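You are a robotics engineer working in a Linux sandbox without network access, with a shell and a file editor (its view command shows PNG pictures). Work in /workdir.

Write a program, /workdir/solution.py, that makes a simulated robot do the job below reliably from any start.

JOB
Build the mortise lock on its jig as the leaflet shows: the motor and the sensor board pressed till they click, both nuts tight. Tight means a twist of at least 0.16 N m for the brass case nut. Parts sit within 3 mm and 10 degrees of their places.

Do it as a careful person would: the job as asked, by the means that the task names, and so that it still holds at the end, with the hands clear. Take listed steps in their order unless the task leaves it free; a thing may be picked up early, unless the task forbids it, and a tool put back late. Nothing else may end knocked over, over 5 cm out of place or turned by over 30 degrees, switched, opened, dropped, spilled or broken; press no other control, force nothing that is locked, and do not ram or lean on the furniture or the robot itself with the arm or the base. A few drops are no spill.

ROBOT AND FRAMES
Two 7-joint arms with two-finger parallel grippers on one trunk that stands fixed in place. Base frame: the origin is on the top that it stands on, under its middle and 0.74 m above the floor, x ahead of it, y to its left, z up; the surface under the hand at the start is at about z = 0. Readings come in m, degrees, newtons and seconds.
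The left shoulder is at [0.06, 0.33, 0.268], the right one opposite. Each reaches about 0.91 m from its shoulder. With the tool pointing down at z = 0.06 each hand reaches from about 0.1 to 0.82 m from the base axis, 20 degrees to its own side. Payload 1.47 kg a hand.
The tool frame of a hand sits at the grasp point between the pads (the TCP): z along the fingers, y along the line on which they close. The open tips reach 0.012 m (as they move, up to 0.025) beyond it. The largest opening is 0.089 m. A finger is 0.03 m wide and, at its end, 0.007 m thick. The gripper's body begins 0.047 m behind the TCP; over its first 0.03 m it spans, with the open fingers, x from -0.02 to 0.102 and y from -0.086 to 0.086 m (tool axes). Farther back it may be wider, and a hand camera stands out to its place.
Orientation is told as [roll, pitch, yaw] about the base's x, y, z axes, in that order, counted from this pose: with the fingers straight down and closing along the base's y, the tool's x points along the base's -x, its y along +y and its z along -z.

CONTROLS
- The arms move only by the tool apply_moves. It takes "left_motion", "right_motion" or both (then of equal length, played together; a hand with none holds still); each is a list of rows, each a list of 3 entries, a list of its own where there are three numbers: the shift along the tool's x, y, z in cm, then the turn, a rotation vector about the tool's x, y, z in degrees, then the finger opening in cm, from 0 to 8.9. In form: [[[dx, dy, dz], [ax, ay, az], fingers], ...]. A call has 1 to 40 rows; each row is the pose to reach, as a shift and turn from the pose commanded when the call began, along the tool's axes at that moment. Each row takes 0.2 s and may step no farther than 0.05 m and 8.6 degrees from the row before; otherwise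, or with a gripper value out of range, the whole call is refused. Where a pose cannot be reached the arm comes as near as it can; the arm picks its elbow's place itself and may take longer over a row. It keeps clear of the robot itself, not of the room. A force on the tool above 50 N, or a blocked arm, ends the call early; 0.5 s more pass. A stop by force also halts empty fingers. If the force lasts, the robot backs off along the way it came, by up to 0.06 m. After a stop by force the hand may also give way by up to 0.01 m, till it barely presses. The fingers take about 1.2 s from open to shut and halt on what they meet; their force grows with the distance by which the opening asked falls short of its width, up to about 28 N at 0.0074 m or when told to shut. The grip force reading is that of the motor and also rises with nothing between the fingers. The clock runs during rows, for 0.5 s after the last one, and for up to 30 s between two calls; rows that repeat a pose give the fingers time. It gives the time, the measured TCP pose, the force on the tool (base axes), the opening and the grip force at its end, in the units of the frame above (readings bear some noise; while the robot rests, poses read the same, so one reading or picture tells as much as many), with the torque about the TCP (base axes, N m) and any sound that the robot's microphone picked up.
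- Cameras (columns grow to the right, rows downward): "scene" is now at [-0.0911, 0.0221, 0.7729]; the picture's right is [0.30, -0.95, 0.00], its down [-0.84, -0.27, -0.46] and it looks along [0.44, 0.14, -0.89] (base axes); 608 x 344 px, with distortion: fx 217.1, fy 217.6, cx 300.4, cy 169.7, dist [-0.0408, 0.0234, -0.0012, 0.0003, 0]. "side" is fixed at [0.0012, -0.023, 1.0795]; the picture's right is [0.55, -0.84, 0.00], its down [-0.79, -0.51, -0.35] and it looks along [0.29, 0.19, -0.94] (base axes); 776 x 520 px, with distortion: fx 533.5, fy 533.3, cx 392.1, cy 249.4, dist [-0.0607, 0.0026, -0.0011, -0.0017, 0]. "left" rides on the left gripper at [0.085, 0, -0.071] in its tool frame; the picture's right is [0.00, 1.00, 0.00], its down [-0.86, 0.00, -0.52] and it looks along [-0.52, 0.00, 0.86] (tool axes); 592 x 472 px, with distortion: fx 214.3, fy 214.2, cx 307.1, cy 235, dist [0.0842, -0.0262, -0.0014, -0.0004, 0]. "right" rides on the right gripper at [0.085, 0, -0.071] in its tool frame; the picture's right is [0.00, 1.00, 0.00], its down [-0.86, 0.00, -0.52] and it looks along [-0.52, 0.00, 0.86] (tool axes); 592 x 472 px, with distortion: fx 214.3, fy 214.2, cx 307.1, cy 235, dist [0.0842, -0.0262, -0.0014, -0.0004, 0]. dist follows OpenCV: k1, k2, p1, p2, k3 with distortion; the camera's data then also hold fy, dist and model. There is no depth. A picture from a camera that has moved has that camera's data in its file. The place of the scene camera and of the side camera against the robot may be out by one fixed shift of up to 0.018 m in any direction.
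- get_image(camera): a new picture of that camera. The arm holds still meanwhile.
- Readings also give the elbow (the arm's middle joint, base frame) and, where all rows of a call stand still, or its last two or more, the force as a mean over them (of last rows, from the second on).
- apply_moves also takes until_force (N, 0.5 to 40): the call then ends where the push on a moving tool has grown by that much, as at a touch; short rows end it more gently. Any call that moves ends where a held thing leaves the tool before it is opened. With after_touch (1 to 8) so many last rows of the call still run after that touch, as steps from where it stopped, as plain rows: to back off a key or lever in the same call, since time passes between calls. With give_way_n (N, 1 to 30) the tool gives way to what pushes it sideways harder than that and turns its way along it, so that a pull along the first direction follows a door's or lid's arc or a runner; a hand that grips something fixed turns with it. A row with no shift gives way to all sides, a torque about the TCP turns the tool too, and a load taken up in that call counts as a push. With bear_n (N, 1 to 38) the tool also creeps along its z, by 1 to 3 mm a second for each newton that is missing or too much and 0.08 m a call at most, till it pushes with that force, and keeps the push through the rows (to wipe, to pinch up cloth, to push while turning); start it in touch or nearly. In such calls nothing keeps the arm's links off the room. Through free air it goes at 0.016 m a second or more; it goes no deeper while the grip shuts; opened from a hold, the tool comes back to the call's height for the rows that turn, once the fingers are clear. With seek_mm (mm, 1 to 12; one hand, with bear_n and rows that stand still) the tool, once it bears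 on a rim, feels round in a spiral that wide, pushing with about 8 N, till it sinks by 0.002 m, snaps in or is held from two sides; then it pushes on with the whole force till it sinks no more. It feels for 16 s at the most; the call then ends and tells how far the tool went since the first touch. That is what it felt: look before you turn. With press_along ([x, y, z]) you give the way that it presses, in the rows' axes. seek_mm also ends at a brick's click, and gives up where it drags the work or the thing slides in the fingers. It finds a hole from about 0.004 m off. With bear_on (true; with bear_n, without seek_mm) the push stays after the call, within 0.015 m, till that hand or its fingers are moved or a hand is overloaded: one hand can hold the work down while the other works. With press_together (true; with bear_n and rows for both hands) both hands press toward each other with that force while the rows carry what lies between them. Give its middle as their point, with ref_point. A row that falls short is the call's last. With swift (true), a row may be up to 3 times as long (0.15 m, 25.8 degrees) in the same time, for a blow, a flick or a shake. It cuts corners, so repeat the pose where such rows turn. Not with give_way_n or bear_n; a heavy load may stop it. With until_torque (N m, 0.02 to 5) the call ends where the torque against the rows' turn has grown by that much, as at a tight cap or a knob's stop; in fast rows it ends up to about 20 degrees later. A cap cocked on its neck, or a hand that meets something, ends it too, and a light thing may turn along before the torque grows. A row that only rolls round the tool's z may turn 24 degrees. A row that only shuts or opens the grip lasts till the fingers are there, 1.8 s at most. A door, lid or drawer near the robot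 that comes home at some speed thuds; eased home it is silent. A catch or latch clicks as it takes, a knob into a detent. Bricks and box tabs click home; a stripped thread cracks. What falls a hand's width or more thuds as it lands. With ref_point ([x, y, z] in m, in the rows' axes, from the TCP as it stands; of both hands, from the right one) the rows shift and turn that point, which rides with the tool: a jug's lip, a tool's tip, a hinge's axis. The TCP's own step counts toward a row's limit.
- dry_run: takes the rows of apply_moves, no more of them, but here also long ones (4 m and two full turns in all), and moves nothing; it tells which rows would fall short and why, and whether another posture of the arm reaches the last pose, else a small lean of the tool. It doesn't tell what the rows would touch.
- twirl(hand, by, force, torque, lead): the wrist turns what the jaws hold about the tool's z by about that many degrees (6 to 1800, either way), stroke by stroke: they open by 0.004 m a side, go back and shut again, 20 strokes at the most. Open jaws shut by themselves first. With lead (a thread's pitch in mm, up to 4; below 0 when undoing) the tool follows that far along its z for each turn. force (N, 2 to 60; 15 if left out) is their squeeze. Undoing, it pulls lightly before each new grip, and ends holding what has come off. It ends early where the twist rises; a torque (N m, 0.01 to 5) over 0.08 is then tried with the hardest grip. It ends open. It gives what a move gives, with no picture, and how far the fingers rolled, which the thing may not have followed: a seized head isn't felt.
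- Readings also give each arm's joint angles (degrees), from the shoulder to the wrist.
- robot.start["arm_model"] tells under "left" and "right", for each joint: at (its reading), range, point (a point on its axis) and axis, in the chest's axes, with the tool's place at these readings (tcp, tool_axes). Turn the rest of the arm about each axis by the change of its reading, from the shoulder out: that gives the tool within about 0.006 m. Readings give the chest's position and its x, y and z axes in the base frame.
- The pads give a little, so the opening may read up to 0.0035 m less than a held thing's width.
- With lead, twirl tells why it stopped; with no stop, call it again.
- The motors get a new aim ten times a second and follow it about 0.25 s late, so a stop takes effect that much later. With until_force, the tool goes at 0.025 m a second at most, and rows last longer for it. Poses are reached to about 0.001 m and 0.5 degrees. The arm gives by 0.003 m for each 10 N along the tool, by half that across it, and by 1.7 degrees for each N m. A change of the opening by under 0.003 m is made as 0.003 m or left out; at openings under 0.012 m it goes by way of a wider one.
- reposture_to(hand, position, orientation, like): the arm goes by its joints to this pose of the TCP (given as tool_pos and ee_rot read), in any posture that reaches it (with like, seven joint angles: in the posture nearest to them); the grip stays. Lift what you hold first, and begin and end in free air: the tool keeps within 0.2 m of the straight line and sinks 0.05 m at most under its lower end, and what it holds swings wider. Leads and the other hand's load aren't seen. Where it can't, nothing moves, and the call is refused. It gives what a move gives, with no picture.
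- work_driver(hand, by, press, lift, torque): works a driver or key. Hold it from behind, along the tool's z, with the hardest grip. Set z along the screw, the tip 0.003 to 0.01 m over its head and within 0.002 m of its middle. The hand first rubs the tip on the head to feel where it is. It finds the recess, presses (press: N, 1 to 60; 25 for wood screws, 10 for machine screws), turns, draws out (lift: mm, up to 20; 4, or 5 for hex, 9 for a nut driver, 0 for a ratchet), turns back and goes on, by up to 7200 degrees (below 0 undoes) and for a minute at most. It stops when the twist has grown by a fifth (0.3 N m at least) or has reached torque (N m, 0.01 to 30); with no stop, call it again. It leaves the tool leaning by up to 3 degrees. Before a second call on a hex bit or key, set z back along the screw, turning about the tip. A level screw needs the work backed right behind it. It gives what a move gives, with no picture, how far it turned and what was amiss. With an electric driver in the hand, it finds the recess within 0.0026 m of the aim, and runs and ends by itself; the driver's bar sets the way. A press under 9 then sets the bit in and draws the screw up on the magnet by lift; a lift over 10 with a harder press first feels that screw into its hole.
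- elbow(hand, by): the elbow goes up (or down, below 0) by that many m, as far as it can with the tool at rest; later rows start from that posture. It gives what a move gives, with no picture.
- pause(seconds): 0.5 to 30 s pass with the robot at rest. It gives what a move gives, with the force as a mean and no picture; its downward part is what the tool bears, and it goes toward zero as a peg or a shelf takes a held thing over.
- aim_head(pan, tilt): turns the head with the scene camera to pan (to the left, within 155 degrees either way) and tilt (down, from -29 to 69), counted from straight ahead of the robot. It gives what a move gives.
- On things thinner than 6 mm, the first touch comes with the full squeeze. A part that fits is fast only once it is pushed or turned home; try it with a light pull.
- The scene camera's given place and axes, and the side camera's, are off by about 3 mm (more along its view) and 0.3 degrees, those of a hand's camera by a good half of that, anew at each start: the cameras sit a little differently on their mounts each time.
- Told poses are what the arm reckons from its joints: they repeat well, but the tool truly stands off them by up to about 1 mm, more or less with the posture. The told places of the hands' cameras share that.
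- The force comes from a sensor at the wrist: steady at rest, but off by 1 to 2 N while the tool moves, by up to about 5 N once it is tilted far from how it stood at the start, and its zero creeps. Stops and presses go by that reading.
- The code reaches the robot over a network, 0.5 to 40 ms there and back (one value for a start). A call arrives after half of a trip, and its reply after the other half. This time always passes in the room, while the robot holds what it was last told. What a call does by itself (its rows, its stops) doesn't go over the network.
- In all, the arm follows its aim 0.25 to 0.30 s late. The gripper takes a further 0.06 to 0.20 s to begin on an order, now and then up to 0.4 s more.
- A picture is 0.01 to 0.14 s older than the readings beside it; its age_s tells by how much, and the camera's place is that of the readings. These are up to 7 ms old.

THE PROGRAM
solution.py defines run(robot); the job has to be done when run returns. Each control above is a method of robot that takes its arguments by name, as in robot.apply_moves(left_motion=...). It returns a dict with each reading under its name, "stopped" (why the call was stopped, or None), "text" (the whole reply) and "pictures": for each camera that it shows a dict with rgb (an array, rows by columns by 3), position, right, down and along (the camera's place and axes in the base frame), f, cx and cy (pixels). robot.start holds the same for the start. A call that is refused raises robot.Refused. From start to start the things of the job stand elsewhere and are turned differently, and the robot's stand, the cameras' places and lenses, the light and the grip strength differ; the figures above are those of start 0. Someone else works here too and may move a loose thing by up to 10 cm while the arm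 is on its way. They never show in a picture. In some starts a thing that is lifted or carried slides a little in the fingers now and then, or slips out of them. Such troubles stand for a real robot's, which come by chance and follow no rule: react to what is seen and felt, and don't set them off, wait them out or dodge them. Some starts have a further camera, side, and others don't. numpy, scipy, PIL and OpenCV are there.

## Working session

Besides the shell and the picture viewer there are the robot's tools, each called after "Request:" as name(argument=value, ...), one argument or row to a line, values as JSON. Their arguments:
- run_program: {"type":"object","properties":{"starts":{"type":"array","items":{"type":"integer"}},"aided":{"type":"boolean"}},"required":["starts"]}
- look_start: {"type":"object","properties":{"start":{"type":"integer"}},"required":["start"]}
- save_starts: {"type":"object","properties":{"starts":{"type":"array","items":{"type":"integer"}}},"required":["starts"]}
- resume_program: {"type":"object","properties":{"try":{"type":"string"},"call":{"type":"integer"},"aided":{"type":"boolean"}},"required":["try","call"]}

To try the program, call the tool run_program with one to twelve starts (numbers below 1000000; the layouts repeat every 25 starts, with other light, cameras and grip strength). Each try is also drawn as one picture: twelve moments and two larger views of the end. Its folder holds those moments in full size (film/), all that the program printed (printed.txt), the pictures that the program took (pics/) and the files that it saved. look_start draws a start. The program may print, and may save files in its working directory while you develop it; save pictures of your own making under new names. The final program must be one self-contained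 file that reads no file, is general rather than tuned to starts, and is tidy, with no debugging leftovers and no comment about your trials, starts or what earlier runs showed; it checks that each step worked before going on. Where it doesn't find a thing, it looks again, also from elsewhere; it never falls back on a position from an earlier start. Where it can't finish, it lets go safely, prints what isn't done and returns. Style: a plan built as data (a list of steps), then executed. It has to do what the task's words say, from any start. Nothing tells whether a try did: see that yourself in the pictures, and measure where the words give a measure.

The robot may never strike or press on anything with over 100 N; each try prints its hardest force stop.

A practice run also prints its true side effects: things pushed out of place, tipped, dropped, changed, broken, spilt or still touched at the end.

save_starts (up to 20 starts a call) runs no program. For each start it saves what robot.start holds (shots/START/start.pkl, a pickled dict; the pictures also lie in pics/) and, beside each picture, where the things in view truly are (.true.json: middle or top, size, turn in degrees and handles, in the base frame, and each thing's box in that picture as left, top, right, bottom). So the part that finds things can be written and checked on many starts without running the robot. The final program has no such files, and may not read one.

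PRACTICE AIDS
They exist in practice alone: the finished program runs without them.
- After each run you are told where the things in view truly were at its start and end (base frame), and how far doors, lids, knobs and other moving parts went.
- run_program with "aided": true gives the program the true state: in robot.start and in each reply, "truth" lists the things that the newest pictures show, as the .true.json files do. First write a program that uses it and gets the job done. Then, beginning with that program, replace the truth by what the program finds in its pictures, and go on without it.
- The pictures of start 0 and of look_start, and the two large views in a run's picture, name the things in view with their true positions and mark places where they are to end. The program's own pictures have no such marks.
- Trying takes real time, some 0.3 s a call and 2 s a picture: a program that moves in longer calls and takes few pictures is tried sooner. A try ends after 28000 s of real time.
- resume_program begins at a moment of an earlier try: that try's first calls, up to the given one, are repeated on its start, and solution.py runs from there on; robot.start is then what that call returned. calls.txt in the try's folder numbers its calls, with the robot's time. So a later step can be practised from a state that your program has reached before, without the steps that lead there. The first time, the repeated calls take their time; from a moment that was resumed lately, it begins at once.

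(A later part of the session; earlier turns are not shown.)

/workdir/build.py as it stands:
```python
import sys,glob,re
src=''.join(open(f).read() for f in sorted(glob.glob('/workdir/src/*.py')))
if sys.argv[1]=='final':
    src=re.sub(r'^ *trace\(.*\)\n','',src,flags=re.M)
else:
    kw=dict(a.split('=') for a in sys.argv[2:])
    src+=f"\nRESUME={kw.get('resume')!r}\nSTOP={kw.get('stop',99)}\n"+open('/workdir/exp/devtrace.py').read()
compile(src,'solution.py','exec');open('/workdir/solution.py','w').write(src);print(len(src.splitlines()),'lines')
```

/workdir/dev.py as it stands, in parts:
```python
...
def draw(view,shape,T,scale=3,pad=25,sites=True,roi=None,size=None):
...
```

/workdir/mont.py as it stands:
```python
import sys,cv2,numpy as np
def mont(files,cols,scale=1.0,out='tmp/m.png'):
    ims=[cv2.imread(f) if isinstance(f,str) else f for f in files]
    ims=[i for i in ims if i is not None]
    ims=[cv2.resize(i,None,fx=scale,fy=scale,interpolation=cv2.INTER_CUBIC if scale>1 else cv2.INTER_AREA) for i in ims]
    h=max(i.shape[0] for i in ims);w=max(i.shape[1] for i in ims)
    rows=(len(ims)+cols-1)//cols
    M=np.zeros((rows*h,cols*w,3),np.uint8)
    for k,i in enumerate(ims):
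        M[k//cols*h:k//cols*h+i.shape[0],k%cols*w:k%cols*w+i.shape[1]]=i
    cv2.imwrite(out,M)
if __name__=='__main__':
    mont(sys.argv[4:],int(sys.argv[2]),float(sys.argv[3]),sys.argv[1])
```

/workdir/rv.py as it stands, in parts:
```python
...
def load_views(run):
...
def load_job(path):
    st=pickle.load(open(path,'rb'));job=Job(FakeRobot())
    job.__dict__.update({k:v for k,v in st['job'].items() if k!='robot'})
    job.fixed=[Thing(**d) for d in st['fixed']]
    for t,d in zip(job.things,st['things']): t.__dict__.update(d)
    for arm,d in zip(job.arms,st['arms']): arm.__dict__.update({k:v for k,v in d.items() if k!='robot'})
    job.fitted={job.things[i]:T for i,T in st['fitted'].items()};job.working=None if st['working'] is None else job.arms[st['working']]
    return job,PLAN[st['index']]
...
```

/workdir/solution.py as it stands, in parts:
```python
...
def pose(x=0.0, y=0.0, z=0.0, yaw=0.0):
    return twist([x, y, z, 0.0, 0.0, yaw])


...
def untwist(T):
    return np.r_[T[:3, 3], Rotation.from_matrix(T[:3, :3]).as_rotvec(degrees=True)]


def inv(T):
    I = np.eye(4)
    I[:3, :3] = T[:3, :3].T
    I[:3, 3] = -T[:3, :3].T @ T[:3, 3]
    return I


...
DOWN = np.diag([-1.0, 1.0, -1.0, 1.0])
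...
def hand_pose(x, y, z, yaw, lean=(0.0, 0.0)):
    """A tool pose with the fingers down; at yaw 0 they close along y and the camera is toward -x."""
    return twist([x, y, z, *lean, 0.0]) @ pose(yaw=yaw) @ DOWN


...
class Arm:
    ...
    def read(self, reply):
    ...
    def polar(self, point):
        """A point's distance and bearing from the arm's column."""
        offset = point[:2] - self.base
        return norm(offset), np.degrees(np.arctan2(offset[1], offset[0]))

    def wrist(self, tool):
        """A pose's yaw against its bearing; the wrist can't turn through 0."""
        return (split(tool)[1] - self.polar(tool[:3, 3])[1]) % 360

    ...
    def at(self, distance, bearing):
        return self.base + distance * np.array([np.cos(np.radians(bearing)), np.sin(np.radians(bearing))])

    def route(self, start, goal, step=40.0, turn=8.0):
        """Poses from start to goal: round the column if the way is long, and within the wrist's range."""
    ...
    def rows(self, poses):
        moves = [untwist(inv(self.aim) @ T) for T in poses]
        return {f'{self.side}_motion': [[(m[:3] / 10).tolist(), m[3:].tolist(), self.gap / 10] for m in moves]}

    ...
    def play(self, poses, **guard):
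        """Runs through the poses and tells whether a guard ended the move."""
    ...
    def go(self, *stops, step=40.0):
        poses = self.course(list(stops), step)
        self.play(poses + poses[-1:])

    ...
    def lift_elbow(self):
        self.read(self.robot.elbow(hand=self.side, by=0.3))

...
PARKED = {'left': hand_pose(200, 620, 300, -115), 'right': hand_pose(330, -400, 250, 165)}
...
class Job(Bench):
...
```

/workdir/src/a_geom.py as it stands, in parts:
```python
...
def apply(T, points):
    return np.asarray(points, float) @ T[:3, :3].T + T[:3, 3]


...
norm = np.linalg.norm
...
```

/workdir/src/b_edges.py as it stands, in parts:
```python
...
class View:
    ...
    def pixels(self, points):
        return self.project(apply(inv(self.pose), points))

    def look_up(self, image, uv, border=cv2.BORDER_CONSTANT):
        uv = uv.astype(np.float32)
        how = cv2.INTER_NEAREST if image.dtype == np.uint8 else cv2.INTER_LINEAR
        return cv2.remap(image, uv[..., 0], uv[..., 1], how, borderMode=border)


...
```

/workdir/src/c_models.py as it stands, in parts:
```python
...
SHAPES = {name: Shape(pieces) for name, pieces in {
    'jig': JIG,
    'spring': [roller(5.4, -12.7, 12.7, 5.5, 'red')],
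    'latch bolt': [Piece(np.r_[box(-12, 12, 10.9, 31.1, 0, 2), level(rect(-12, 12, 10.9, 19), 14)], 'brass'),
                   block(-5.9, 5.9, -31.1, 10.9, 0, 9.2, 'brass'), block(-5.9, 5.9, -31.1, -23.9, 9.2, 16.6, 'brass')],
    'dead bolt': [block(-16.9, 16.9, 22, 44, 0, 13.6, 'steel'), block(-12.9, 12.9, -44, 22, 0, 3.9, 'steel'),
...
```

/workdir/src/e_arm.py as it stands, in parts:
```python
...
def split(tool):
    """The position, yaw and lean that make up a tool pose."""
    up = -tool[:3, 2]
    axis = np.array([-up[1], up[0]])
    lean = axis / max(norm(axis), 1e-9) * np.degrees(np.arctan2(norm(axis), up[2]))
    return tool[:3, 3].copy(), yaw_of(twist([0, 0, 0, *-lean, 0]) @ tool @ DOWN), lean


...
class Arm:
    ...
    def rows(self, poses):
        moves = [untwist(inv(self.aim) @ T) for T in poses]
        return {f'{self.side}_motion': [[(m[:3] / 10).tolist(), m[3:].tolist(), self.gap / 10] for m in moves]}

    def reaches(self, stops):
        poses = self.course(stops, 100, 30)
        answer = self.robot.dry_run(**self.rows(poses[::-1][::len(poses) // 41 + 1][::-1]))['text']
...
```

```bash
cd /workdir && cat > exp/roll.py <<'EOF'

def trace(*a): pass
np.set_printoptions(precision=1,suppress=True,linewidth=200)
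def run(robot):
    job=Job(robot);R,L=job.arms
    def show(t): print(t,L.reply['t'],np.array(L.reply['left_joint angles']),L.reply['left_elbow'],round(L.wrist(L.tool)),L.reply['stopped'])
    for arm in job.arms[::-1]: arm.go(pose(z=20)@arm.aim)
    R.go(PARKED['right'])
    T=lambda w,r=380,b=-20,z=110: hand_pose(*L.at(r,b),z,b+w)
    L.go(T(300));show('at 300');L.lift_elbow();show('lifted')
    for step,goal in ((20,40),(20,300),(8,40),(8,300)):
        poses=L.route(L.aim,T(goal),40,step)
        print(robot.dry_run(**L.rows(poses))['text'][:150])
        try: L.play(poses+poses[-1:]);show(f'roll {step} to {goal}')
        except Exception as e: print('EXC',e);show('')
        L.lift_elbow();show('lifted')
    for goal in (T(40,490,14,220),T(300),T(180,300,40),T(20,400,-40)):
        j=np.array(L.reply['left_joint angles']);j[[2,4]]=0;j[6]=L.wrist(goal)-180;j[0]=-L.polar(goal[:3,3])[1]
        e=Rotation.from_matrix((goal@DOWN)[:3,:3]).as_euler('xyz',degrees=True)
        try:
            L.read(robot.reposture_to(hand='left',position=(goal[:3,3]/1000).tolist(),orientation=e.tolist(),like=j.tolist()));L.aim=goal;show('repost');print(untwist(inv(goal)@L.tool))
        except Exception as e: print('EXC',e)
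EOF
cat src/*.py exp/roll.py > solution.py
```

```text
(no output)
```

Request:
run_program(
  starts=[1],
  aided=true,
)

```text
start 1: the program ran to its end; ended at 55 s after 21 calls; force stops 0; side effects: none; picture: runs/011_start1/film.png
truly, at the start (base frame, m): brass latch bolt middle [0.419, 0.195, 0.009], turned -1.0 degrees; red bolt spring middle [0.281, 0.47, 0.006], turned -143.0 degrees; bronze follower middle [0.186, 0.162, 0.01], turned -75.0 degrees; steel dead bolt middle [0.516, 0.524, 0.009], turned -18.0 degrees; brass tumbler plate middle [0.373, 0.371, 0.018], turned -101.0 degrees; blue tumbler plate middle [0.382, 0.422, 0.018], turned -101.0 degrees; copper tumbler plate middle [0.392, 0.473, 0.018], turned -101.0 degrees; large white gear middle [0.266, -0.197, 0.008], turned 164.0 degrees; small black gear middle [0.397, -0.172, 0.008], turned 51.0 degrees; yellow spacer sleeve middle [0.187, 0.495, 0.01], turned 151.0 degrees; yellow spacer sleeve middle [0.408, 0.256, 0.01], turned -7.0 degrees; mortise case cover middle [0.505, -0.193, 0.014], turned 89.0 degrees; square handle bar middle [0.433, 0.592, 0.04], turned -101.0 degrees; brass case nut middle [0.199, 0.068, 0.009], turned -56.0 degrees; brass case nut middle [0.389, -0.081, 0.009], turned -87.0 degrees; worm drive motor middle [0.458, 0.065, 0.008], turned -12.0 degrees
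truly, at the end (base frame, m): brass latch bolt middle [0.419, 0.195, 0.009], turned -1.0 degrees; red bolt spring middle [0.281, 0.47, 0.006], turned -143.0 degrees; bronze follower middle [0.186, 0.162, 0.01], turned -75.0 degrees; steel dead bolt middle [0.516, 0.524, 0.009], turned -18.0 degrees; brass tumbler plate middle [0.373, 0.371, 0.018], turned -101.0 degrees; blue tumbler plate middle [0.382, 0.422, 0.018], turned -101.0 degrees; copper tumbler plate middle [0.392, 0.473, 0.018], turned -101.0 degrees; large white gear middle [0.266, -0.197, 0.008], turned 164.0 degrees; small black gear middle [0.397, -0.172, 0.008], turned 51.0 degrees; yellow spacer sleeve middle [0.187, 0.495, 0.01], turned 151.0 degrees; yellow spacer sleeve middle [0.408, 0.256, 0.01], turned -7.0 degrees; mortise case cover middle [0.505, -0.193, 0.014], turned 89.0 degrees; square handle bar middle [0.433, 0.592, 0.04], turned -101.0 degrees; brass case nut middle [0.199, 0.068, 0.009], turned -56.0 degrees; brass case nut middle [0.389, -0.081, 0.009], turned -87.0 degrees; worm drive motor middle [0.458, 0.065, 0.008], turned -12.0 degrees
at 300 10.7 [-20.6  -8.1  41.  145.2   7.9  41.2 113.9] [0.0702, 0.297, 0.5639] 300 None
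lifted 11.6 [-20.6  -8.2  40.9 145.2   8.   41.2 113.9] [0.0702, 0.297, 0.5639] 300 None
left hand would fall short: row 10, 11, 12, 13 (row 10: joint 2, 7 at its end (1 is at the shoulder); short by 0.001 m and 49.0 degrees; another postu
roll 20 to 40 14.9 [   3.4   -6.3   16.7  145.     2.8   41.  -142.2] [0.0771, 0.314, 0.565] 40 None
lifted 15.8 [   3.3   -6.3   16.7  145.1    2.9   41.  -142.1] [0.0771, 0.314, 0.565] 40 None
left hand would fall short: row 10, 11, 12, 13, 14 (row 10: joint 2, 7 at its end (1 is at the shoulder); short by 0.001 m and 83.0 degrees; another p
roll 20 to 300 19.4 [-18.5  -7.9  38.6 145.3   7.5  41.1 114.5] [0.0709, 0.2989, 0.5639] 300 None
lifted 20.2 [-18.5  -7.9  38.6 145.3   7.5  41.1 114.4] [0.0709, 0.2989, 0.5639] 300 None
left hand would fall short: row 23, 24, 25, 26, 27, 28, 29, 30, 31 (row 23: joint 7 at its end (1 is at the shoulder); short by 0.0 m and 68.0 degrees
roll 8 to 40 27.6 [   4.6   -6.5   15.5  145.3    2.7   40.8 -141.9] [0.076, 0.3151, 0.565] 40 None
lifted 28.5 [   4.5   -6.5   15.5  145.3    2.7   40.8 -141.9] [0.076, 0.3151, 0.565] 40 None
left hand would fall short: row 23, 24, 25, 26, 27, 28, 29, 30, 31, 32, 33 (row 23: joint 2, 7 at its end (1 is at the shoulder); short by 0.001 m and
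roll 8 to 300 35.8 [-17.9  -7.7  38.1 145.3   7.3  40.9 114.4] [0.071, 0.3, 0.564] 300 None
lifted 36.7 [-17.8  -7.7  38.1 145.3   7.3  40.9 114.3] [0.071, 0.3, 0.564] 300 None
repost 42.4 [ -26.3    4.5   12.6  113.1   -1.1   62.6 -139.1] [0.1308, 0.3529, 0.5561] 40 None
[-0.7  0.5 -0.3  0.   0.  -0.1]
repost 48.2 [ 17.4  -5.9   2.7 145.1   0.2  41.  119.8] [0.0799, 0.3209, 0.5649] 300 None
[-0.5  0.1  0.3 -0.   0.2  0.2]
repost 51.3 [-39.  -22.3  -1.2 160.1  -0.5  42.4   0.3] [0.011, 0.292, 0.5591] 180 None
[-0.1 -0.4 -0.2 -0.1 -0.2 -0.1]
repost 55.1 [  49.1   -2.4   -9.2  141.1   -0.6   41.4 -159.6] [0.0918, 0.3062, 0.563] 20 None
[-0.5 -0.  -0.3 -0.   0.1  0.1]
```

```bash
cd /workdir && python - <<'EOF'
def sub(f,a,b,n=1):
    s=open(f).read();assert s.count(a)>=1,(f,a);open(f,'w').write(s.replace(a,b,n))
sub('src/e_arm.py','''        moves = [untwist(inv(self.aim) @ T) for T in poses]
''','''        moves = [untwist(inv(self.aim) @ T) for T in poses]
        for before, move in zip(moves, moves[1:]):
            if norm(move[3:] - before[3:]) > 180:
                move[3:] *= 1 - 360 / norm(move[3:])
''')
EOF
python build.py dev resume=/workdir/runs/010_start1/state_0128.pkl
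```

```text
1536 lines
```

Request:
resume_program(
  try="010_start1",
  call=128,
  aided=true,
)

```text
start 1: the program ran to its end; ended at 530 s after 335 calls; force stops 0; side effects: none; picture: runs/012_start1/film.png
truly, at the start (base frame, m): brass latch bolt middle [0.419, 0.195, 0.009], turned -1.0 degrees; red bolt spring middle [0.281, 0.47, 0.006], turned -143.0 degrees; bronze follower middle [0.186, 0.162, 0.01], turned -75.0 degrees; steel dead bolt middle [0.516, 0.524, 0.009], turned -18.0 degrees; brass tumbler plate middle [0.373, 0.371, 0.018], turned -101.0 degrees; blue tumbler plate middle [0.382, 0.422, 0.018], turned -101.0 degrees; copper tumbler plate middle [0.392, 0.473, 0.018], turned -101.0 degrees; large white gear middle [0.266, -0.197, 0.008], turned 164.0 degrees; small black gear middle [0.397, -0.172, 0.008], turned 51.0 degrees; yellow spacer sleeve middle [0.187, 0.495, 0.01], turned 151.0 degrees; yellow spacer sleeve middle [0.408, 0.256, 0.01], turned -7.0 degrees; mortise case cover middle [0.505, -0.193, 0.014], turned 89.0 degrees; square handle bar middle [0.433, 0.592, 0.04], turned -101.0 degrees; brass case nut middle [0.199, 0.068, 0.009], turned -56.0 degrees; brass case nut middle [0.389, -0.081, 0.009], turned -87.0 degrees; worm drive motor middle [0.458, 0.065, 0.008], turned -12.0 degrees
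truly, at the end (base frame, m): brass latch bolt middle [0.321, 0.239, 0.024], turned -90.0 degrees; red bolt spring middle [0.276, 0.241, 0.021], turned 90.0 degrees; bronze follower middle [0.186, 0.162, 0.01], turned -75.0 degrees; steel dead bolt middle [0.208, -0.033, 0.009], turned -125.0 degrees; brass tumbler plate middle [0.369, 0.335, 0.018], turned -112.0 degrees; blue tumbler plate middle [0.388, 0.382, 0.018], turned -112.0 degrees; copper tumbler plate middle [0.407, 0.43, 0.018], turned -111.0 degrees; large white gear middle [0.266, -0.197, 0.008], turned 164.0 degrees; small black gear middle [0.397, -0.172, 0.008], turned 51.0 degrees; yellow spacer sleeve middle [0.187, 0.495, 0.01], turned 151.0 degrees; yellow spacer sleeve middle [0.408, 0.256, 0.01], turned -7.0 degrees; mortise case cover middle [0.505, -0.193, 0.014], turned 89.0 degrees; square handle bar middle [0.472, 0.541, 0.04], turned -112.0 degrees; brass case nut middle [0.199, 0.068, 0.009], turned -56.0 degrees; brass case nut middle [0.389, -0.081, 0.009], turned -87.0 degrees; worm drive motor middle [0.458, 0.065, 0.008], turned -12.0 degrees
Traceback (most recent call last):
  File "solution.py", line 1530, in run
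    for step in PLAN[st['index']:STOP]: job.build(step)
                                        ~~~~~~~~~^^^^^^
  File "solution.py", line 1429, in build
    raise Setback(f'the {part.name} is not fitted')
<run_path>.Setback: the dead bolt is not fitted
```

```bash
cd /workdir && cat > tr.sh <<'EOF'
#!/bin/bash
# usage: tr.sh RUN [from-pattern] [lines] [all]
f=$(ls -d /workdir/runs/$1*|head -1)/trace.txt
awk -v p="${2:-=====}" '$0~p{f=1} f' $f | if [ -z "$4" ]; then grep -v " cand \|found\|play" ; else grep -v " cand \|found"; fi | awk '!(/ dry / && prev) {print} {prev=/ dry /}' | sed 's/  */ /g; s/np.float64//g; s/array//g' | cut -c1-${W:-190} | head -${3:-60}
EOF
chmod +x tr.sh; ./tr.sh 012 "===== 1" 75
```

```text
[128 0s] ===== 1 latch bolt 0 cpu 0
[129 0s] way left cost 3.18 open 34.0 [420.04 208. 30.92 -90.95 0. ] [335.24 239.55 46.14 179.97 0.12]
[138 149s] see latch bolt m 0.03 c 0.00 [419.22 195.02 -0.2 0.01 -0.78] d [-0.6 1.01 -0.2 -0.01 -0. 0.18] err [23.22 52.03 -0.9 -1.78 0. ]
[138 149s] ===== 1 latch bolt 1 cpu 1
[161 178s] hunted latch bolt (0.57, ([396.09, 142.77, -0. , 0. , 0.87]))
[165 189s] way left cost 4.01 open 21.8 [396.05 145.24 34.98 90.87 30. ] [396.05 145.24 64.98 90.87 30. ]
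[174 198s] see latch bolt m 0.65 c 0.85 [395.56 143.16 0.55 0.14 0.93] d [-0.52 0.39 0.55 0.14 0.01 0.06] err [-0.44 0.14 -0.15 -0.07 0. ]
[177 203s] gripped 12.0 of 11.8 [ 0.1 -0.4 0.1] 28.0
[178 203s] held m 0.49 n 207 [-0.19 0.27 0.04 0. -0.01 -0.1 ] err [-0.31 0.31 -0.28 -0.04 0. ]
[185 212s] note laid [319.55 -68.06 0.13 -0.13 -0.17 -26.64]
[188 216s] ===== 1 latch bolt 2 cpu 6
[189 216s] way left cost 3.40 open 34.0 [ 325.83 -55.55 30.92 -116.64 0. ] [335.24 239.55 46.14 179.97 0.12]
[198 226s] see latch bolt m 0.68 c 0.98 [319.07 -68.64 0.59 0.12 -26.94] d [-0.17 -0.74 0.59 0.12 -0.01 -0.3 ] err [-0.94 -0.66 -0.11 0.06 0. ]
[201 230s] gripped 24.0 of 24 [ 0.5 -0.2 0.2] 27.8
[202 230s] held m 0.68 n 330 [-0.06 -0.31 -0.05 -0. -0.07 -0.4 ] err [-0.84 -0.63 -0.12 0.2 0. ]
[212 239s] jig m 0.64 [304. 169.51 15.11 -0.17 0.04 -90.04]
[212 239s] held m 0.60 n 333 [-0.35 0.21 -0.04 -0. -0.12 -0.27] err [-0.43 0.12 0.55 0.16 0. ]
[213 245s] lowered True [ 0.21 -0.66 0.74 0.35 0.17 0.31] [0.9 0. 0.2]
[223 252s] jig m 0.62 [303.81 169.52 15.27 -0.04 -0.14 -90.01]
[223 252s] check latch bolt m 0.55 [ 0.6 1. 1.33 3.64 -0.63 -0.24] err [ 0.48 0.03 0.76 -0.26 0. ]
[223 252s] ===== 2 dead bolt 0 cpu 7
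[224 252s] way left cost 3.47 open 32.0 [503.17 561.56 31.09 -17.66 0. ] [503.17 561.56 61.09 -17.66 0. ]
[233 267s] see dead bolt m 0.72 c 0.94 [515.5 523.01 0.37 0.27 -17.29] d [-0.56 0.01 0.37 0.12 -0.24 0.36] err [-0.54 -1. 0.12 0.71 0. ]
[236 271s] gripped 22.4 of 22.0 [0.5 0. 0.3] 27.6
[237 271s] held m 0.61 n 394 [-0.14 -0.51 -0. 0.01 -0.05 -0.01] err [-0.47 -0.38 0.15 -0.28 0. ]
[244 281s] note laid [418.88 692.37 0.31 -0.02 0.15 5.32]
[247 284s] ===== 2 dead bolt 1 cpu 12
[248 284s] way left cost 3.42 open 43.8 [416.33 719.75 30.43 -84.68 0. ] [335.33 165.58 45.74 179.99 0.13]
[257 291s] see dead bolt m 0.72 c 0.99 [418.69 691.5 -0.77 0.39 5.16] d [-0.27 -0.85 -0.77 -0.39 0.01 -0.17] err [-0.31 -1.44 -1.02 0.16 0. ]
[260 296s] gripped 34.0 of 33.8 [-0.4 -0.2 0.6] 27.8
[261 296s] held m 0.62 n 420 [-0.29 -0.55 -0.15 0. -0.32 -0.15] err [-0.59 -1.7 -0.87 0.15 0. ]
[270 306s] jig m 0.64 [303.88 169.5 14.81 -0.1 -0.15 -90.05]
[270 306s] held m 0.20 n 445 [ 1.08 -0.02 0.57 0.01 -1.99 -0.05] err [-12.7 1.09 -3.63 -1.91 2. ]
[271 310s] lowered True [ 0.15 0.37 18.66 -0.04 0.57 0.26] [-0.1 -0.3 0.5]
[273 314s] lowered True [ 0.09 0.33 18.71 0.06 0.07 -0.26] [0. 0.4 0.2]
[275 316s] lowered True [ 1.19 0.63 18.4 0.06 0.07 -0.26] [ 0.7 -0.3 -0.1]
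[277 320s] lowered True [-0.39 0.53 18.71 0.06 0.07 0.24] [-0.2 0. 0.4]
[279 323s] lowered True [ 0.61 -0.47 18.41 0.06 0.07 0.24] [ 0.5 -0.4 -0.1]
[281 326s] lowered True [ 0.21 0.83 18.51 0.06 0.07 0.24] [ 0.8 -0.1 0.1]
[282 327s] note SETBACK the dead bolt does not go into its seat
[288 335s] note laid [ 199.44 -27.29 -1.6 0.23 -0.42 -125.11]
[291 339s] ===== 2 dead bolt 2 cpu 13
[292 339s] way left cost 3.12 open 43.8 [221.93 -43.1 30.43 144.89 0. ] [335.41 165.56 45.27 179.95 0.16]
[300 343s] see dead bolt m 0.35 c 0.85 [ 199.06 -29.91 -0.38 0.04 -123.23] d [ 2.36 1.2 -0.38 -0.03 0.02 1.87] err [-9.94 6.09 -0.63 -0.23 0. ]
[303 348s] gripped 34.0 of 33.8 [0.1 0.4 0.9] 27.9
[304 348s] held m 0.35 n 434 [ 0.87 0.45 0.04 -0.01 -0. 0.15] err [-9.57 5.07 -0.67 -0.15 0. ]
[313 355s] jig m 0.62 [304.03 169.6 14.95 -0.07 -0.15 -90.06]
[313 355s] held m 0.43 n 438 [ 0.07 -0.2 0.19 0.02 -1.48 0.42] err [-11.32 -0.71 0.42 -0.37 0. ]
[314 359s] lowered True [ 0.23 1.01 21.77 -0.14 0.16 -0.31] [ 0.2 -0.7 0.2]
[316 362s] lowered True [ 0.53 0.31 21.57 -0.14 0.16 -0.31] [ 0.1 -0.4 0.3]
[318 365s] lowered True [ 1.25 1.01 21.67 -0.14 0.16 0.19] [-0.2 -0.4 0.2]
[320 369s] lowered True [-0.85 1.01 21.68 -0.14 0.16 0.19] [-0.5 0. 0.6]
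[322 372s] lowered True [ 0.25 0.21 21.57 -0.14 0.16 0.19] [-0.1 -0.3 0.4]
[324 375s] lowered True [ 0.52 1.47 21.15 0.36 0.26 -0.21] [0.2 0.1 0.2]
[325 376s] note SETBACK the dead bolt does not go into its seat
[331 383s] note laid [ 199.04 -27.82 0.64 -0.14 0.04 -125.28]
[334 387s] ===== 2 dead bolt 3 cpu 14
[335 387s] way left cost 3.12 open 43.8 [221.49 -43.7 30.43 144.72 0. ] [335.55 165.65 45.42 179.94 0.15]
[343 391s] see dead bolt m 0.45 c 0.90 [ 200.89 -29.43 -0.83 0.04 -125. ] d [ 0.24 2.44 -0.83 0.01 0.04 0.27] err [-7.11 4.57 -1.08 -0. 0. ]
[346 396s] gripped 34.0 of 33.8 [-0.3 1.1 1.6] 27.6
[347 396s] held m 0.44 n 420 [-0.97 0.36 -0.06 -0.01 0.03 -0.07] err [-8.09 4.79 -1.09 -0.03 0. ]
[356 403s] jig m 0.62 [303.85 169.45 14.83 -0.12 -0.1 -90.01]
[356 403s] held m 0.48 n 415 [-0.41 -0.18 -0.12 0.01 0.92 0.43] err [-9.32 -0.32 -1.17 -0.36 0. ]
[357 407s] lowered True [ 0.26 0.53 22.5 -0.14 0.14 0.15] [ 0.1 -0.6 0.5]
[359 410s] lowered True [ 0.36 1.63 22.5 -0.14 0.14 0.15] [ 0. -0.4 0.6]
[361 413s] lowered True [ 1.56 1.23 22.39 -0.14 0.14 0.15] [ 0.2 -0.5 0.4]
[363 417s] lowered True [-0.39 1.18 22.25 -0.04 0.14 -0.35] [-0.1 0. 0.9]
[365 420s] lowered True [ 0.46 0.79 22.25 0.16 0.14 -0.25] [-0.1 0.1 0.6]
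[367 423s] lowered True [-0.14 2.49 22.15 0.16 0.04 -0.34] [-0.3 -0.4 0.6]
[368 424s] note SETBACK the dead bolt does not go into its seat
[374 432s] note laid [ 199.58 -27.89 -0.37 -0.08 -0.11 -125.26]
[377 435s] ===== 2 dead bolt 4 cpu 14
[378 435s] way left cost 3.12 open 43.8 [222.03 -43.77 30.43 144.74 0. ] [335.41 165.52 45.26 179.99 0.14]
[386 439s] see dead bolt m 0.41 c 0.90 [ 199.82 -28.85 -0.72 0.09 -125.05] d [ 0.64 0.75 -0.72 -0.09 0.04 0.21] err [-7.17 4.13 -0.97 -0.05 0. ]
[389 444s] gripped 34.0 of 33.8 [0.2 0. 0.5] 28.1
```

```bash
cd /workdir && ls runs/012*/*.jpg; python - <<'EOF'
import cv2,glob
from mont import mont
fs=sorted(glob.glob('/workdir/runs/012*/fit_*dead*.jpg'))
mont(fs[1:3],1,1,'tmp/m.png')
EOF
./tr.sh 012 "===== 2 dead bolt 0" 42 all | grep -v "lowered"
```

```text
runs/012_start1/fit_01_latch_bolt.jpg
runs/012_start1/fit_02_latch_bolt.jpg
runs/012_start1/fit_03_latch_bolt.jpg
runs/012_start1/fit_04_dead_bolt.jpg
runs/012_start1/fit_05_dead_bolt.jpg
runs/012_start1/fit_06_dead_bolt.jpg
runs/012_start1/fit_07_dead_bolt.jpg
runs/012_start1/fit_08_dead_bolt.jpg
runs/012_start1/fit_09_dead_bolt.jpg
[223 252s] ===== 2 dead bolt 0 cpu 7
[224 252s] way left cost 3.47 open 32.0 [503.17 561.56 31.09 -17.66 0. ] [503.17 561.56 61.09 -17.66 0. ]
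[228 264s] play left 24 [565.7 541.6 139.9 -17.8 0.2] miss [-0.64 -0.05 1.19 0.14] F [ 0.1 -0.4 0.1] w 32.4
[232 267s] play left 5 [503.5 561.4 60.6 -17.9 0.1] miss [-0.36 -0.05 0.49 0.24] F [ 0.2 -0.2 0. ] w 32.4
[233 267s] see dead bolt m 0.72 c 0.94 [515.5 523.01 0.37 0.27 -17.29] d [-0.56 0.01 0.37 0.12 -0.24 0.36] err [-0.54 -1. 0.12 0.71 0. ]
[234 269s] play left 7 {'until_force': 4.0} [502.5 561.5 37.1 -17.4 0.1] miss [-0.14 -0.11 0.36 0.11] F [ 0.1 -0.2 -0.1] w 32.4
[235 270s] play left 4 {'until_force': 4.0} [502.3 561.7 31.5 -17.4 0. ] miss [ 0.11 0.02 -0.04 0.11] F [ 0.6 -0.4 -0.2] w 32.4
[236 271s] gripped 22.4 of 22.0 [0.5 0. 0.3] 27.6
[237 271s] held m 0.61 n 394 [-0.14 -0.51 -0. 0.01 -0.05 -0.01] err [-0.47 -0.38 0.15 -0.28 0. ]
[238 273s] play left 4 [502.5 561.2 39.6 -17.4 0. ] miss [-0.26 -0.4 -0.13 0.08] F [-0.1 -0.1 -1.5] w 22.4
[239 274s] play left 3 [502.6 561.1 61.8 -17.4 0. ] miss [-0.39 -0.47 -0.33 0.08] F [ 0.3 -0.1 -1.2] w 22.4
[242 277s] play left 7 [392.7 723.3 61.4 5.2 0.3] miss [-0.91 -0.18 -0.17 -0.17] F [ 0.4 0. -1.3] w 22.4
[243 279s] play left 7 {'until_force': 4.0} [392.4 722.8 36.8 5.2 0.32] miss [-0.57 -0.65 0.43 -0.17] F [ 0.2 -0.2 -1.3] w 22.4
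[244 281s] play left 5 {'until_force': 4.0} stopped in row 5 (left hand): the force on the tool changed by as much as was asked; the c [391.8 723.5 31.6 5.2 0.2] miss [-0.03 0.1 -1.37 -0.17]
[244 281s] note laid [418.88 692.37 0.31 -0.02 0.15 5.32]
[246 283s] play left 4 [391.8 723.1 38.2 5.2 0.2] miss [ 0.05 -0.26 -0.6 -0.16] F [ 0.2 -0.1 -0.1] w 26.8
[247 284s] play left 3 [392.1 723.4 63.6 5.2 0.2] miss [-0.24 0.1 0.18 -0.11] F [ 0.3 -0.3 0.1] w 26.8
[247 284s] ===== 2 dead bolt 1 cpu 12
[248 284s] way left cost 3.42 open 43.8 [416.33 719.75 30.43 -84.68 0. ] [335.33 165.58 45.74 179.99 0.13]
[252 288s] play left 13 [422.3 655.1 60.9 -84.6 0.3] miss [ 0.08 -0.05 -0.47 -0.08] F [ 0.3 -0.4 0. ] w 43.6
[256 291s] play left 3 [416. 719.9 60.6 -84.9 0.22] miss [ 0.18 -0.32 -0.17 0.22] F [-0.1 -0.5 0. ] w 43.6
[257 291s] see dead bolt m 0.72 c 0.99 [418.69 691.5 -0.77 0.39 5.16] d [-0.27 -0.85 -0.77 -0.39 0.01 -0.17] err [-0.31 -1.44 -1.02 0.16 0. ]
[258 293s] play left 8 {'until_force': 4.0} [416.3 718.8 36. -84.9 0.2] miss [-0.09 0.07 -0.34 0.06] F [0.6 0.1 0.3] w 43.6
[259 294s] play left 5 {'until_force': 4.0} [416.3 718.7 29.7 -84.9 0.22] miss [-0.19 0.06 -0.04 0.06] F [ 0.2 -0.2 0.4] w 43.6
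[260 296s] gripped 34.0 of 33.8 [-0.4 -0.2 0.6] 27.8
[261 296s] held m 0.62 n 420 [-0.29 -0.55 -0.15 0. -0.32 -0.15] err [-0.59 -1.7 -0.87 0.15 0. ]
[262 297s] play left 3 [416.4 718.9 37.5 -85. 0.3] miss [0.05 0.16 0.17 0.14] F [ 0.2 -0.3 -1.4] w 34.0
[263 298s] play left 3 [416.4 719. 59.7 -85. 0.22] miss [ 0.15 0.17 -0.03 0.14] F [ 0.3 -0.1 -1.1] w 34.0
[266 304s] play left 24 [270.4 164.9 82.2 179.9 0.22] miss [ 0.39 0.24 0.15 -0.06] F [ 0.1 -0.1 -1. ] w 34.4
[269 306s] play left 3 [335.6 164.6 82.6 179.9 0.22] miss [ 0.59 0.37 0.11 -0.06] F [ 0.1 0. -1. ] w 34.0
[270 306s] jig m 0.64 [303.88 169.5 14.81 -0.1 -0.15 -90.05]
[270 306s] held m 0.20 n 445 [ 1.08 -0.02 0.57 0.01 -1.99 -0.05] err [-12.7 1.09 -3.63 -1.91 2. ]
[271 310s] play left 31 {'until_force': 4.0} stopped in row 20 (left hand): the force on the tool changed by as much as was asked; the [ 333.8 164.7 64.4 -179.99 2.33] miss [ 1.18 0.21 -20.1
[272 311s] play left 2 [ 333. 164.8 69.2 -179.99 2.22] miss [-0.22 0.16 -0.46 -0.24] F [ 0.4 -0.4 -1. ] w 34.0
[273 314s] play left 20 {'until_force': 4.0} stopped in row 8 (left hand): the force on the tool changed by as much as was asked; the c [333.7 164.8 64.5 179.5 2.4] miss [ 1.09 0.11 -20.22 0
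[274 314s] play left 2 [333.3 164.9 68.8 179.5 2.31] miss [ 0.06 0.06 -0.1 0.26] F [ 0.3 0. -1.3] w 34.0
[275 316s] play left 19 {'until_force': 4.0} stopped in row 7 (left hand): the force on the tool changed by as much as was asked; the c [334. 163.7 64.2 179.5 2.4] miss [ 1.38 0.4 -19.91 0.2
[276 317s] play left 2 [333.2 164. 68.8 179.5 2.3] miss [-0.03 0.16 -0.02 0.26] F [ 0.3 -0.1 -1.2] w 34.0
[277 320s] play left 21 {'until_force': 4.0} stopped in row 10 (left hand): the force on the tool changed by as much as was asked; the [333.9 165.5 64.5 180. 2.4] miss [ 1.29 0.2 -20.21 -0.2
```

View /workdir/tmp/m.png

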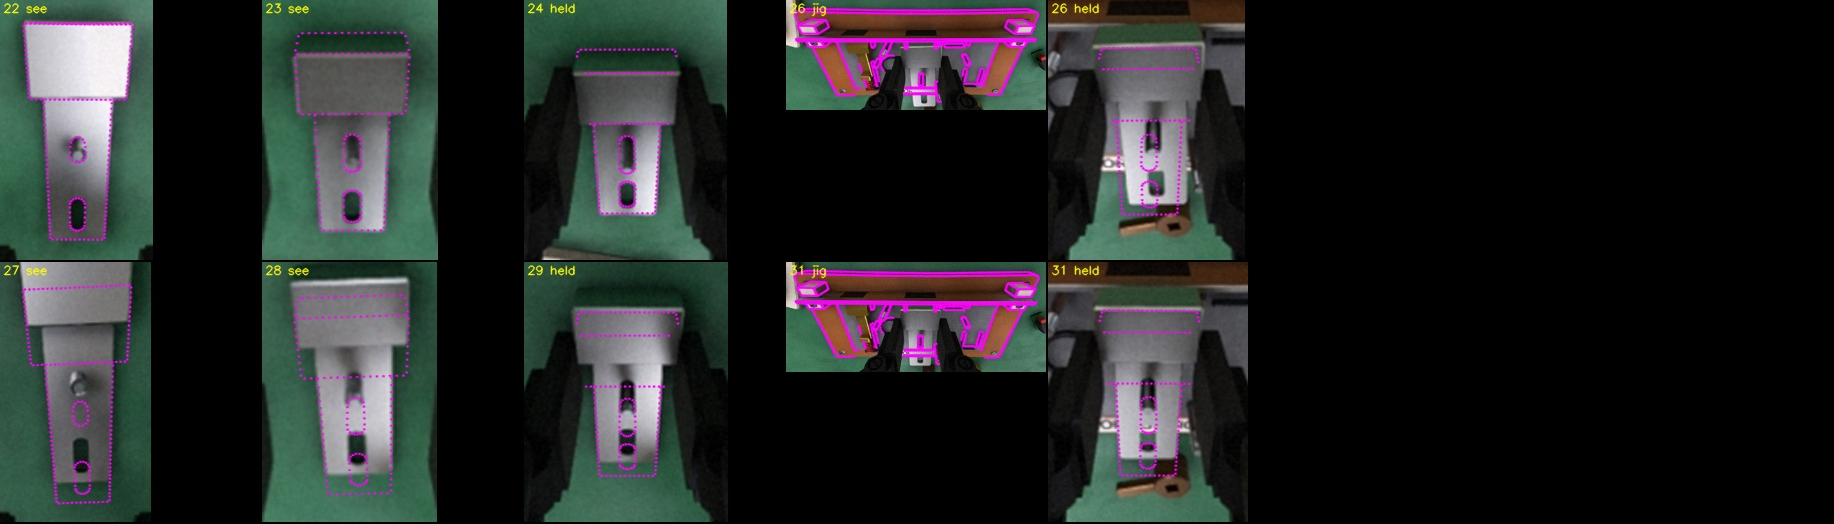

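View /workdir/runs/012_start1/film.png

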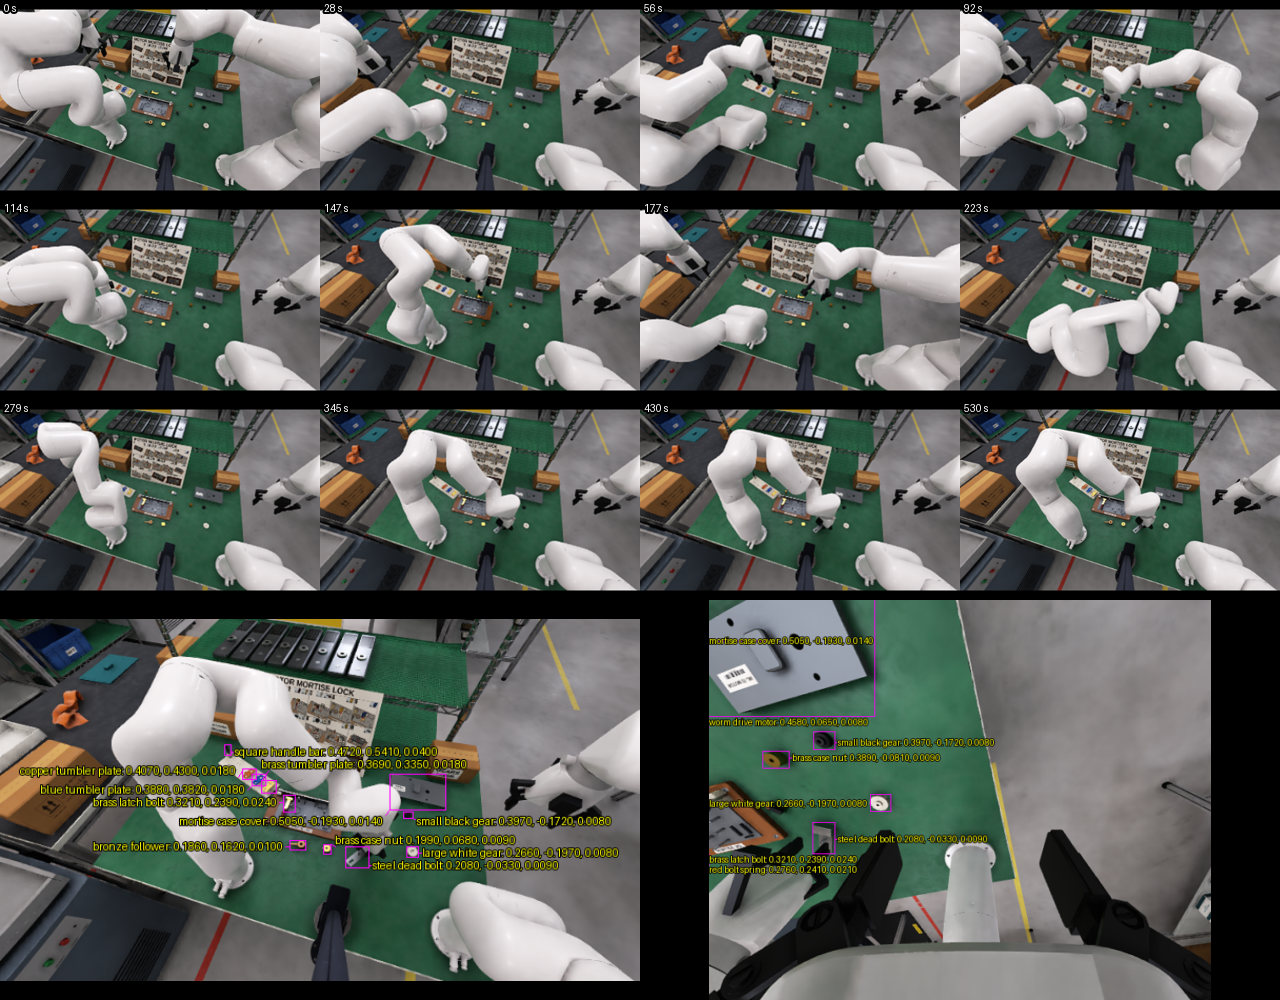

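```bash
cd /workdir && python - <<'EOF'
from rv import *
V=load_views('012');prev={}
for v in V[1:30]:
    for t in v.m['truth']:
        if any(k in t['name'] for k in ('bar','blue','dead')):
            c=(tuple(t['centre']),t['yaw'],t['tilt'])
            if prev.get(t['name'])!=c: print(v.index,v.m['step'],t['name'],c,split(v.tool)[0].round())
            prev[t['name']]=c
job,step=load_job('runs/012_start1/state_0247.pkl')
for t in job.things: print(t.name,untwist(t.pose).round(0)[[0,1,2,5]],end='; ')
EOF
```

```text
1 latch bolt steel dead bolt ((0.516, 0.524, 0.009), -18.0, 0) [419. 144.  60.]
1 latch bolt blue tumbler plate ((0.382, 0.422, 0.018), -101.0, 0) [419. 144.  60.]
1 latch bolt square handle bar ((0.433, 0.592, 0.04), -101.0, 0) [419. 144.  60.]
21 dead bolt steel dead bolt ((0.516, 0.523, 0.009), -17.0, 0) [502. 562.  32.]
22 dead bolt steel dead bolt ((0.419, 0.693, 0.009), 5.0, 0) [422. 655.  61.]
25 dead bolt steel dead bolt ((0.257, 0.164, 0.064), -88.0, 2) [270. 165.  82.]
25 dead bolt blue tumbler plate ((0.388, 0.382, 0.018), -112.0, 0) [270. 165.  82.]
25 dead bolt square handle bar ((0.472, 0.541, 0.04), -112.0, 0) [270. 165.  82.]
26 dead bolt steel dead bolt ((0.322, 0.164, 0.065), -88.0, 2) [336. 165.  83.]
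27 dead bolt steel dead bolt ((0.209, -0.036, 0.009), -123.0, 0) [169.  -5.  60.]
jig [304. 170.  15. -90.]; tray [393. 477.  -0.  79.]; cover [ 505. -193.   -0.   89.]; large carton [643. 599.  -0. -92.]; small carton [ 650. -300.    0.  -86.]; leaflet [620. 216.   0. -91.]; brass tumbler [ 372.  368.   16. -101.]; blue tumbler [ 382.  419.   16. -100.]; copper tumbler [ 392.  470.   16. -101.]; Traceback (most recent call last):
  File "<stdin>", line 10, in <module>
  File "/workdir/src/a_geom.py", line 28, in untwist
    return np.r_[T[:3, 3], Rotation.from_matrix(T[:3, :3]).as_rotvec(degrees=True)]
                 ~^^^^^^^
TypeError: 'NoneType' object is not subscriptable
```

```bash
cd /workdir && grep -n "found\|cand bar" runs/010*/trace.txt | grep -v refound | cut -c1-150 | sed 's/np.float64//g; s/array//g'; grep "found bar\|cand bar" runs/008*/trace.txt runs/007*/trace.txt | cut -c1-150; python - <<'EOF'
from rv import *
V=load_views('010');sh=SHAPES['bar'];T=pose(433,592,8,-101)
ims=[draw(v,sh,T,size=300,pad=20) for v in V[1:18] if v.look_up(v.free,v.pixels(apply(T,sh.points))[None]).mean()>0.3]
mont(ims,6,1,'tmp/m.png')
EOF
```

```text
24:[63 58s] found jig (0.4, ([306.09, 169.65,  15.  ,   0.  , -89.93]))
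26:[63 58s] found tray (0.45, ([394.39, 478.53,  -0.  ,   0.  ,  79.48]))
29:[63 58s] found cover (0.49, ([ 504.29, -191.99,   -0.  ,    0.  ,   89.17]))
31:[63 58s] found large carton (0.38, ([644.28, 599.57,  -0.  ,   0.  , -91.92]))
33:[63 58s] found small carton (0.47, ([ 650.28, -298.94,    0.  ,    0.  ,  -85.99]))
39:[63 58s] found leaflet (0.4, ([622.88, 215.57,  -0.  ,   0.  , -92.3 ]))
42:[63 58s] found brass tumbler (0.49, ([ 374.08,  367.97,   16.  ,    0.  , -100.7 ]))
45:[63 58s] found blue tumbler (0.34, ([ 381.7 ,  417.15,   16.  ,    0.  , -100.66]))
52:[63 58s] found copper tumbler (0.35, ([392.41, 472.27,  16.  ,   0.  , -99.77]))
53:[63 58s]    cand bar [0.63 0.2  0.46] [345.18  95.64  32.9 ]
54:[63 58s]    cand bar [0.6  0.16 0.45] [345.46  96.88   3.82]
55:[63 58s]    cand bar [0.57 0.29 0.01] [727.96 278.56  64.36]
56:[63 58s]    cand bar [0.51 0.33 0.05] [732.88 277.78  12.37]
57:[63 58s]    cand bar [0.51 0.41 0.29] [432.35 594.69  82.  ]
58:[63 58s]    cand bar [0.48 0.42 0.3 ] [432.01 595.11   0.36]
59:[63 58s] found bar None
63:[63 58s] found dead bolt (0.58, ([517.36, 522.62,   0.  ,   0.  , -17.46]))
66:[63 58s] found latch bolt (0.56, ([421.15, 194.49,  -0.  ,   0.  ,  -0.92]))
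68:[63 58s] found motor (0.43, ([456.68,  65.17,  -0.  ,   0.  , -10.44]))
70:[63 58s] found white gear (0.48, ([ 264.77, -196.8 ,    0.  ,    0.  ,   -0.  ]))
74:[63 58s] found nut (0.45, ([197.12,  67.98,   0.  ,   0.  ,   0.  ]))
77:[63 58s] found nut (0.43, ([387.79, -80.89,   0.  ,   0.  ,   0.  ]))
79:[63 58s] found follower (0.39, ([189.17, 146.27,  -0.  ,   0.  , -75.04]))
81:[63 58s] found black gear (0.41, ([ 396.09, -170.81,    0.  ,    0.  ,   -0.  ]))
83:[63 58s] found sensor board (0.39, ([ 303.82,   -3.34,   -0.  ,    0.  , -145.71]))
85:[63 58s] found spring (0.66, ([283.79, 468.54,   0.  ,   0.  ,  36.88]))
88:[63 58s] found sleeve (0.68, ([187.34, 496.87,  -0.  ,   0.  ,   0.  ]))
91:[63 58s] found sleeve (0.66, ([409.58, 256.17,  -0.  ,   0.  ,   0.  ]))
runs/008_start1/trace.txt:[45 56s]    cand bar [0.82 0.36 0.13] [588.65 150.42  82.45]
runs/008_start1/trace.txt:[45 56s]    cand bar [0.79 0.29 0.17] [589.42 153.65  48.79]
runs/008_start1/trace.txt:[45 56s]    cand bar [0.77 0.32 0.07] [739.47 272.94  67.19]
runs/008_start1/trace.txt:[45 56s]    cand bar [0.75 0.34 0.04] [732.73 278.3   25.03]
runs/008_start1/trace.txt:[45 56s]    cand bar [0.71 0.16 0.08] [635.48 225.83  48.47]
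runs/008_start1/trace.txt:[45 56s]    cand bar [0.7  0.22 0.11] [634.14 221.38  62.1 ]
runs/008_start1/trace.txt:[45 56s] found bar None
runs/007_start1/trace.txt:[43 52s]    cand bar [0.61 0.54 0.28] [432.48 594.6  -10.62]
runs/007_start1/trace.txt:[43 52s]    cand bar [0.53 0.55 0.27] [432.46 594.47  77.55]
runs/007_start1/trace.txt:[43 52s]    cand bar [0.51 0.09 0.96] [ 35.74 756.41  -2.05]
runs/007_start1/trace.txt:[43 52s]    cand bar [0.45 0.11 0.95] [ 32.88 760.4   42.  ]
runs/007_start1/trace.txt:[43 52s]    cand bar [0.43 0.26 0.32] [353.45 273.03  -1.21]
runs/007_start1/trace.txt:[43 52s]    cand bar [0.41 0.21 0.01] [ 498.08 -159.4    37.  ]
runs/007_start1/trace.txt:[43 52s] found bar (0.54, array([432.48, 594.6 ,   8.  ,   0.  , -10.62]))
runs/007_start1/trace.txt:[63 96s] refound bar (0.6, array([433.32, 590.37,   8.  ,   0.  , -10.87]))
```

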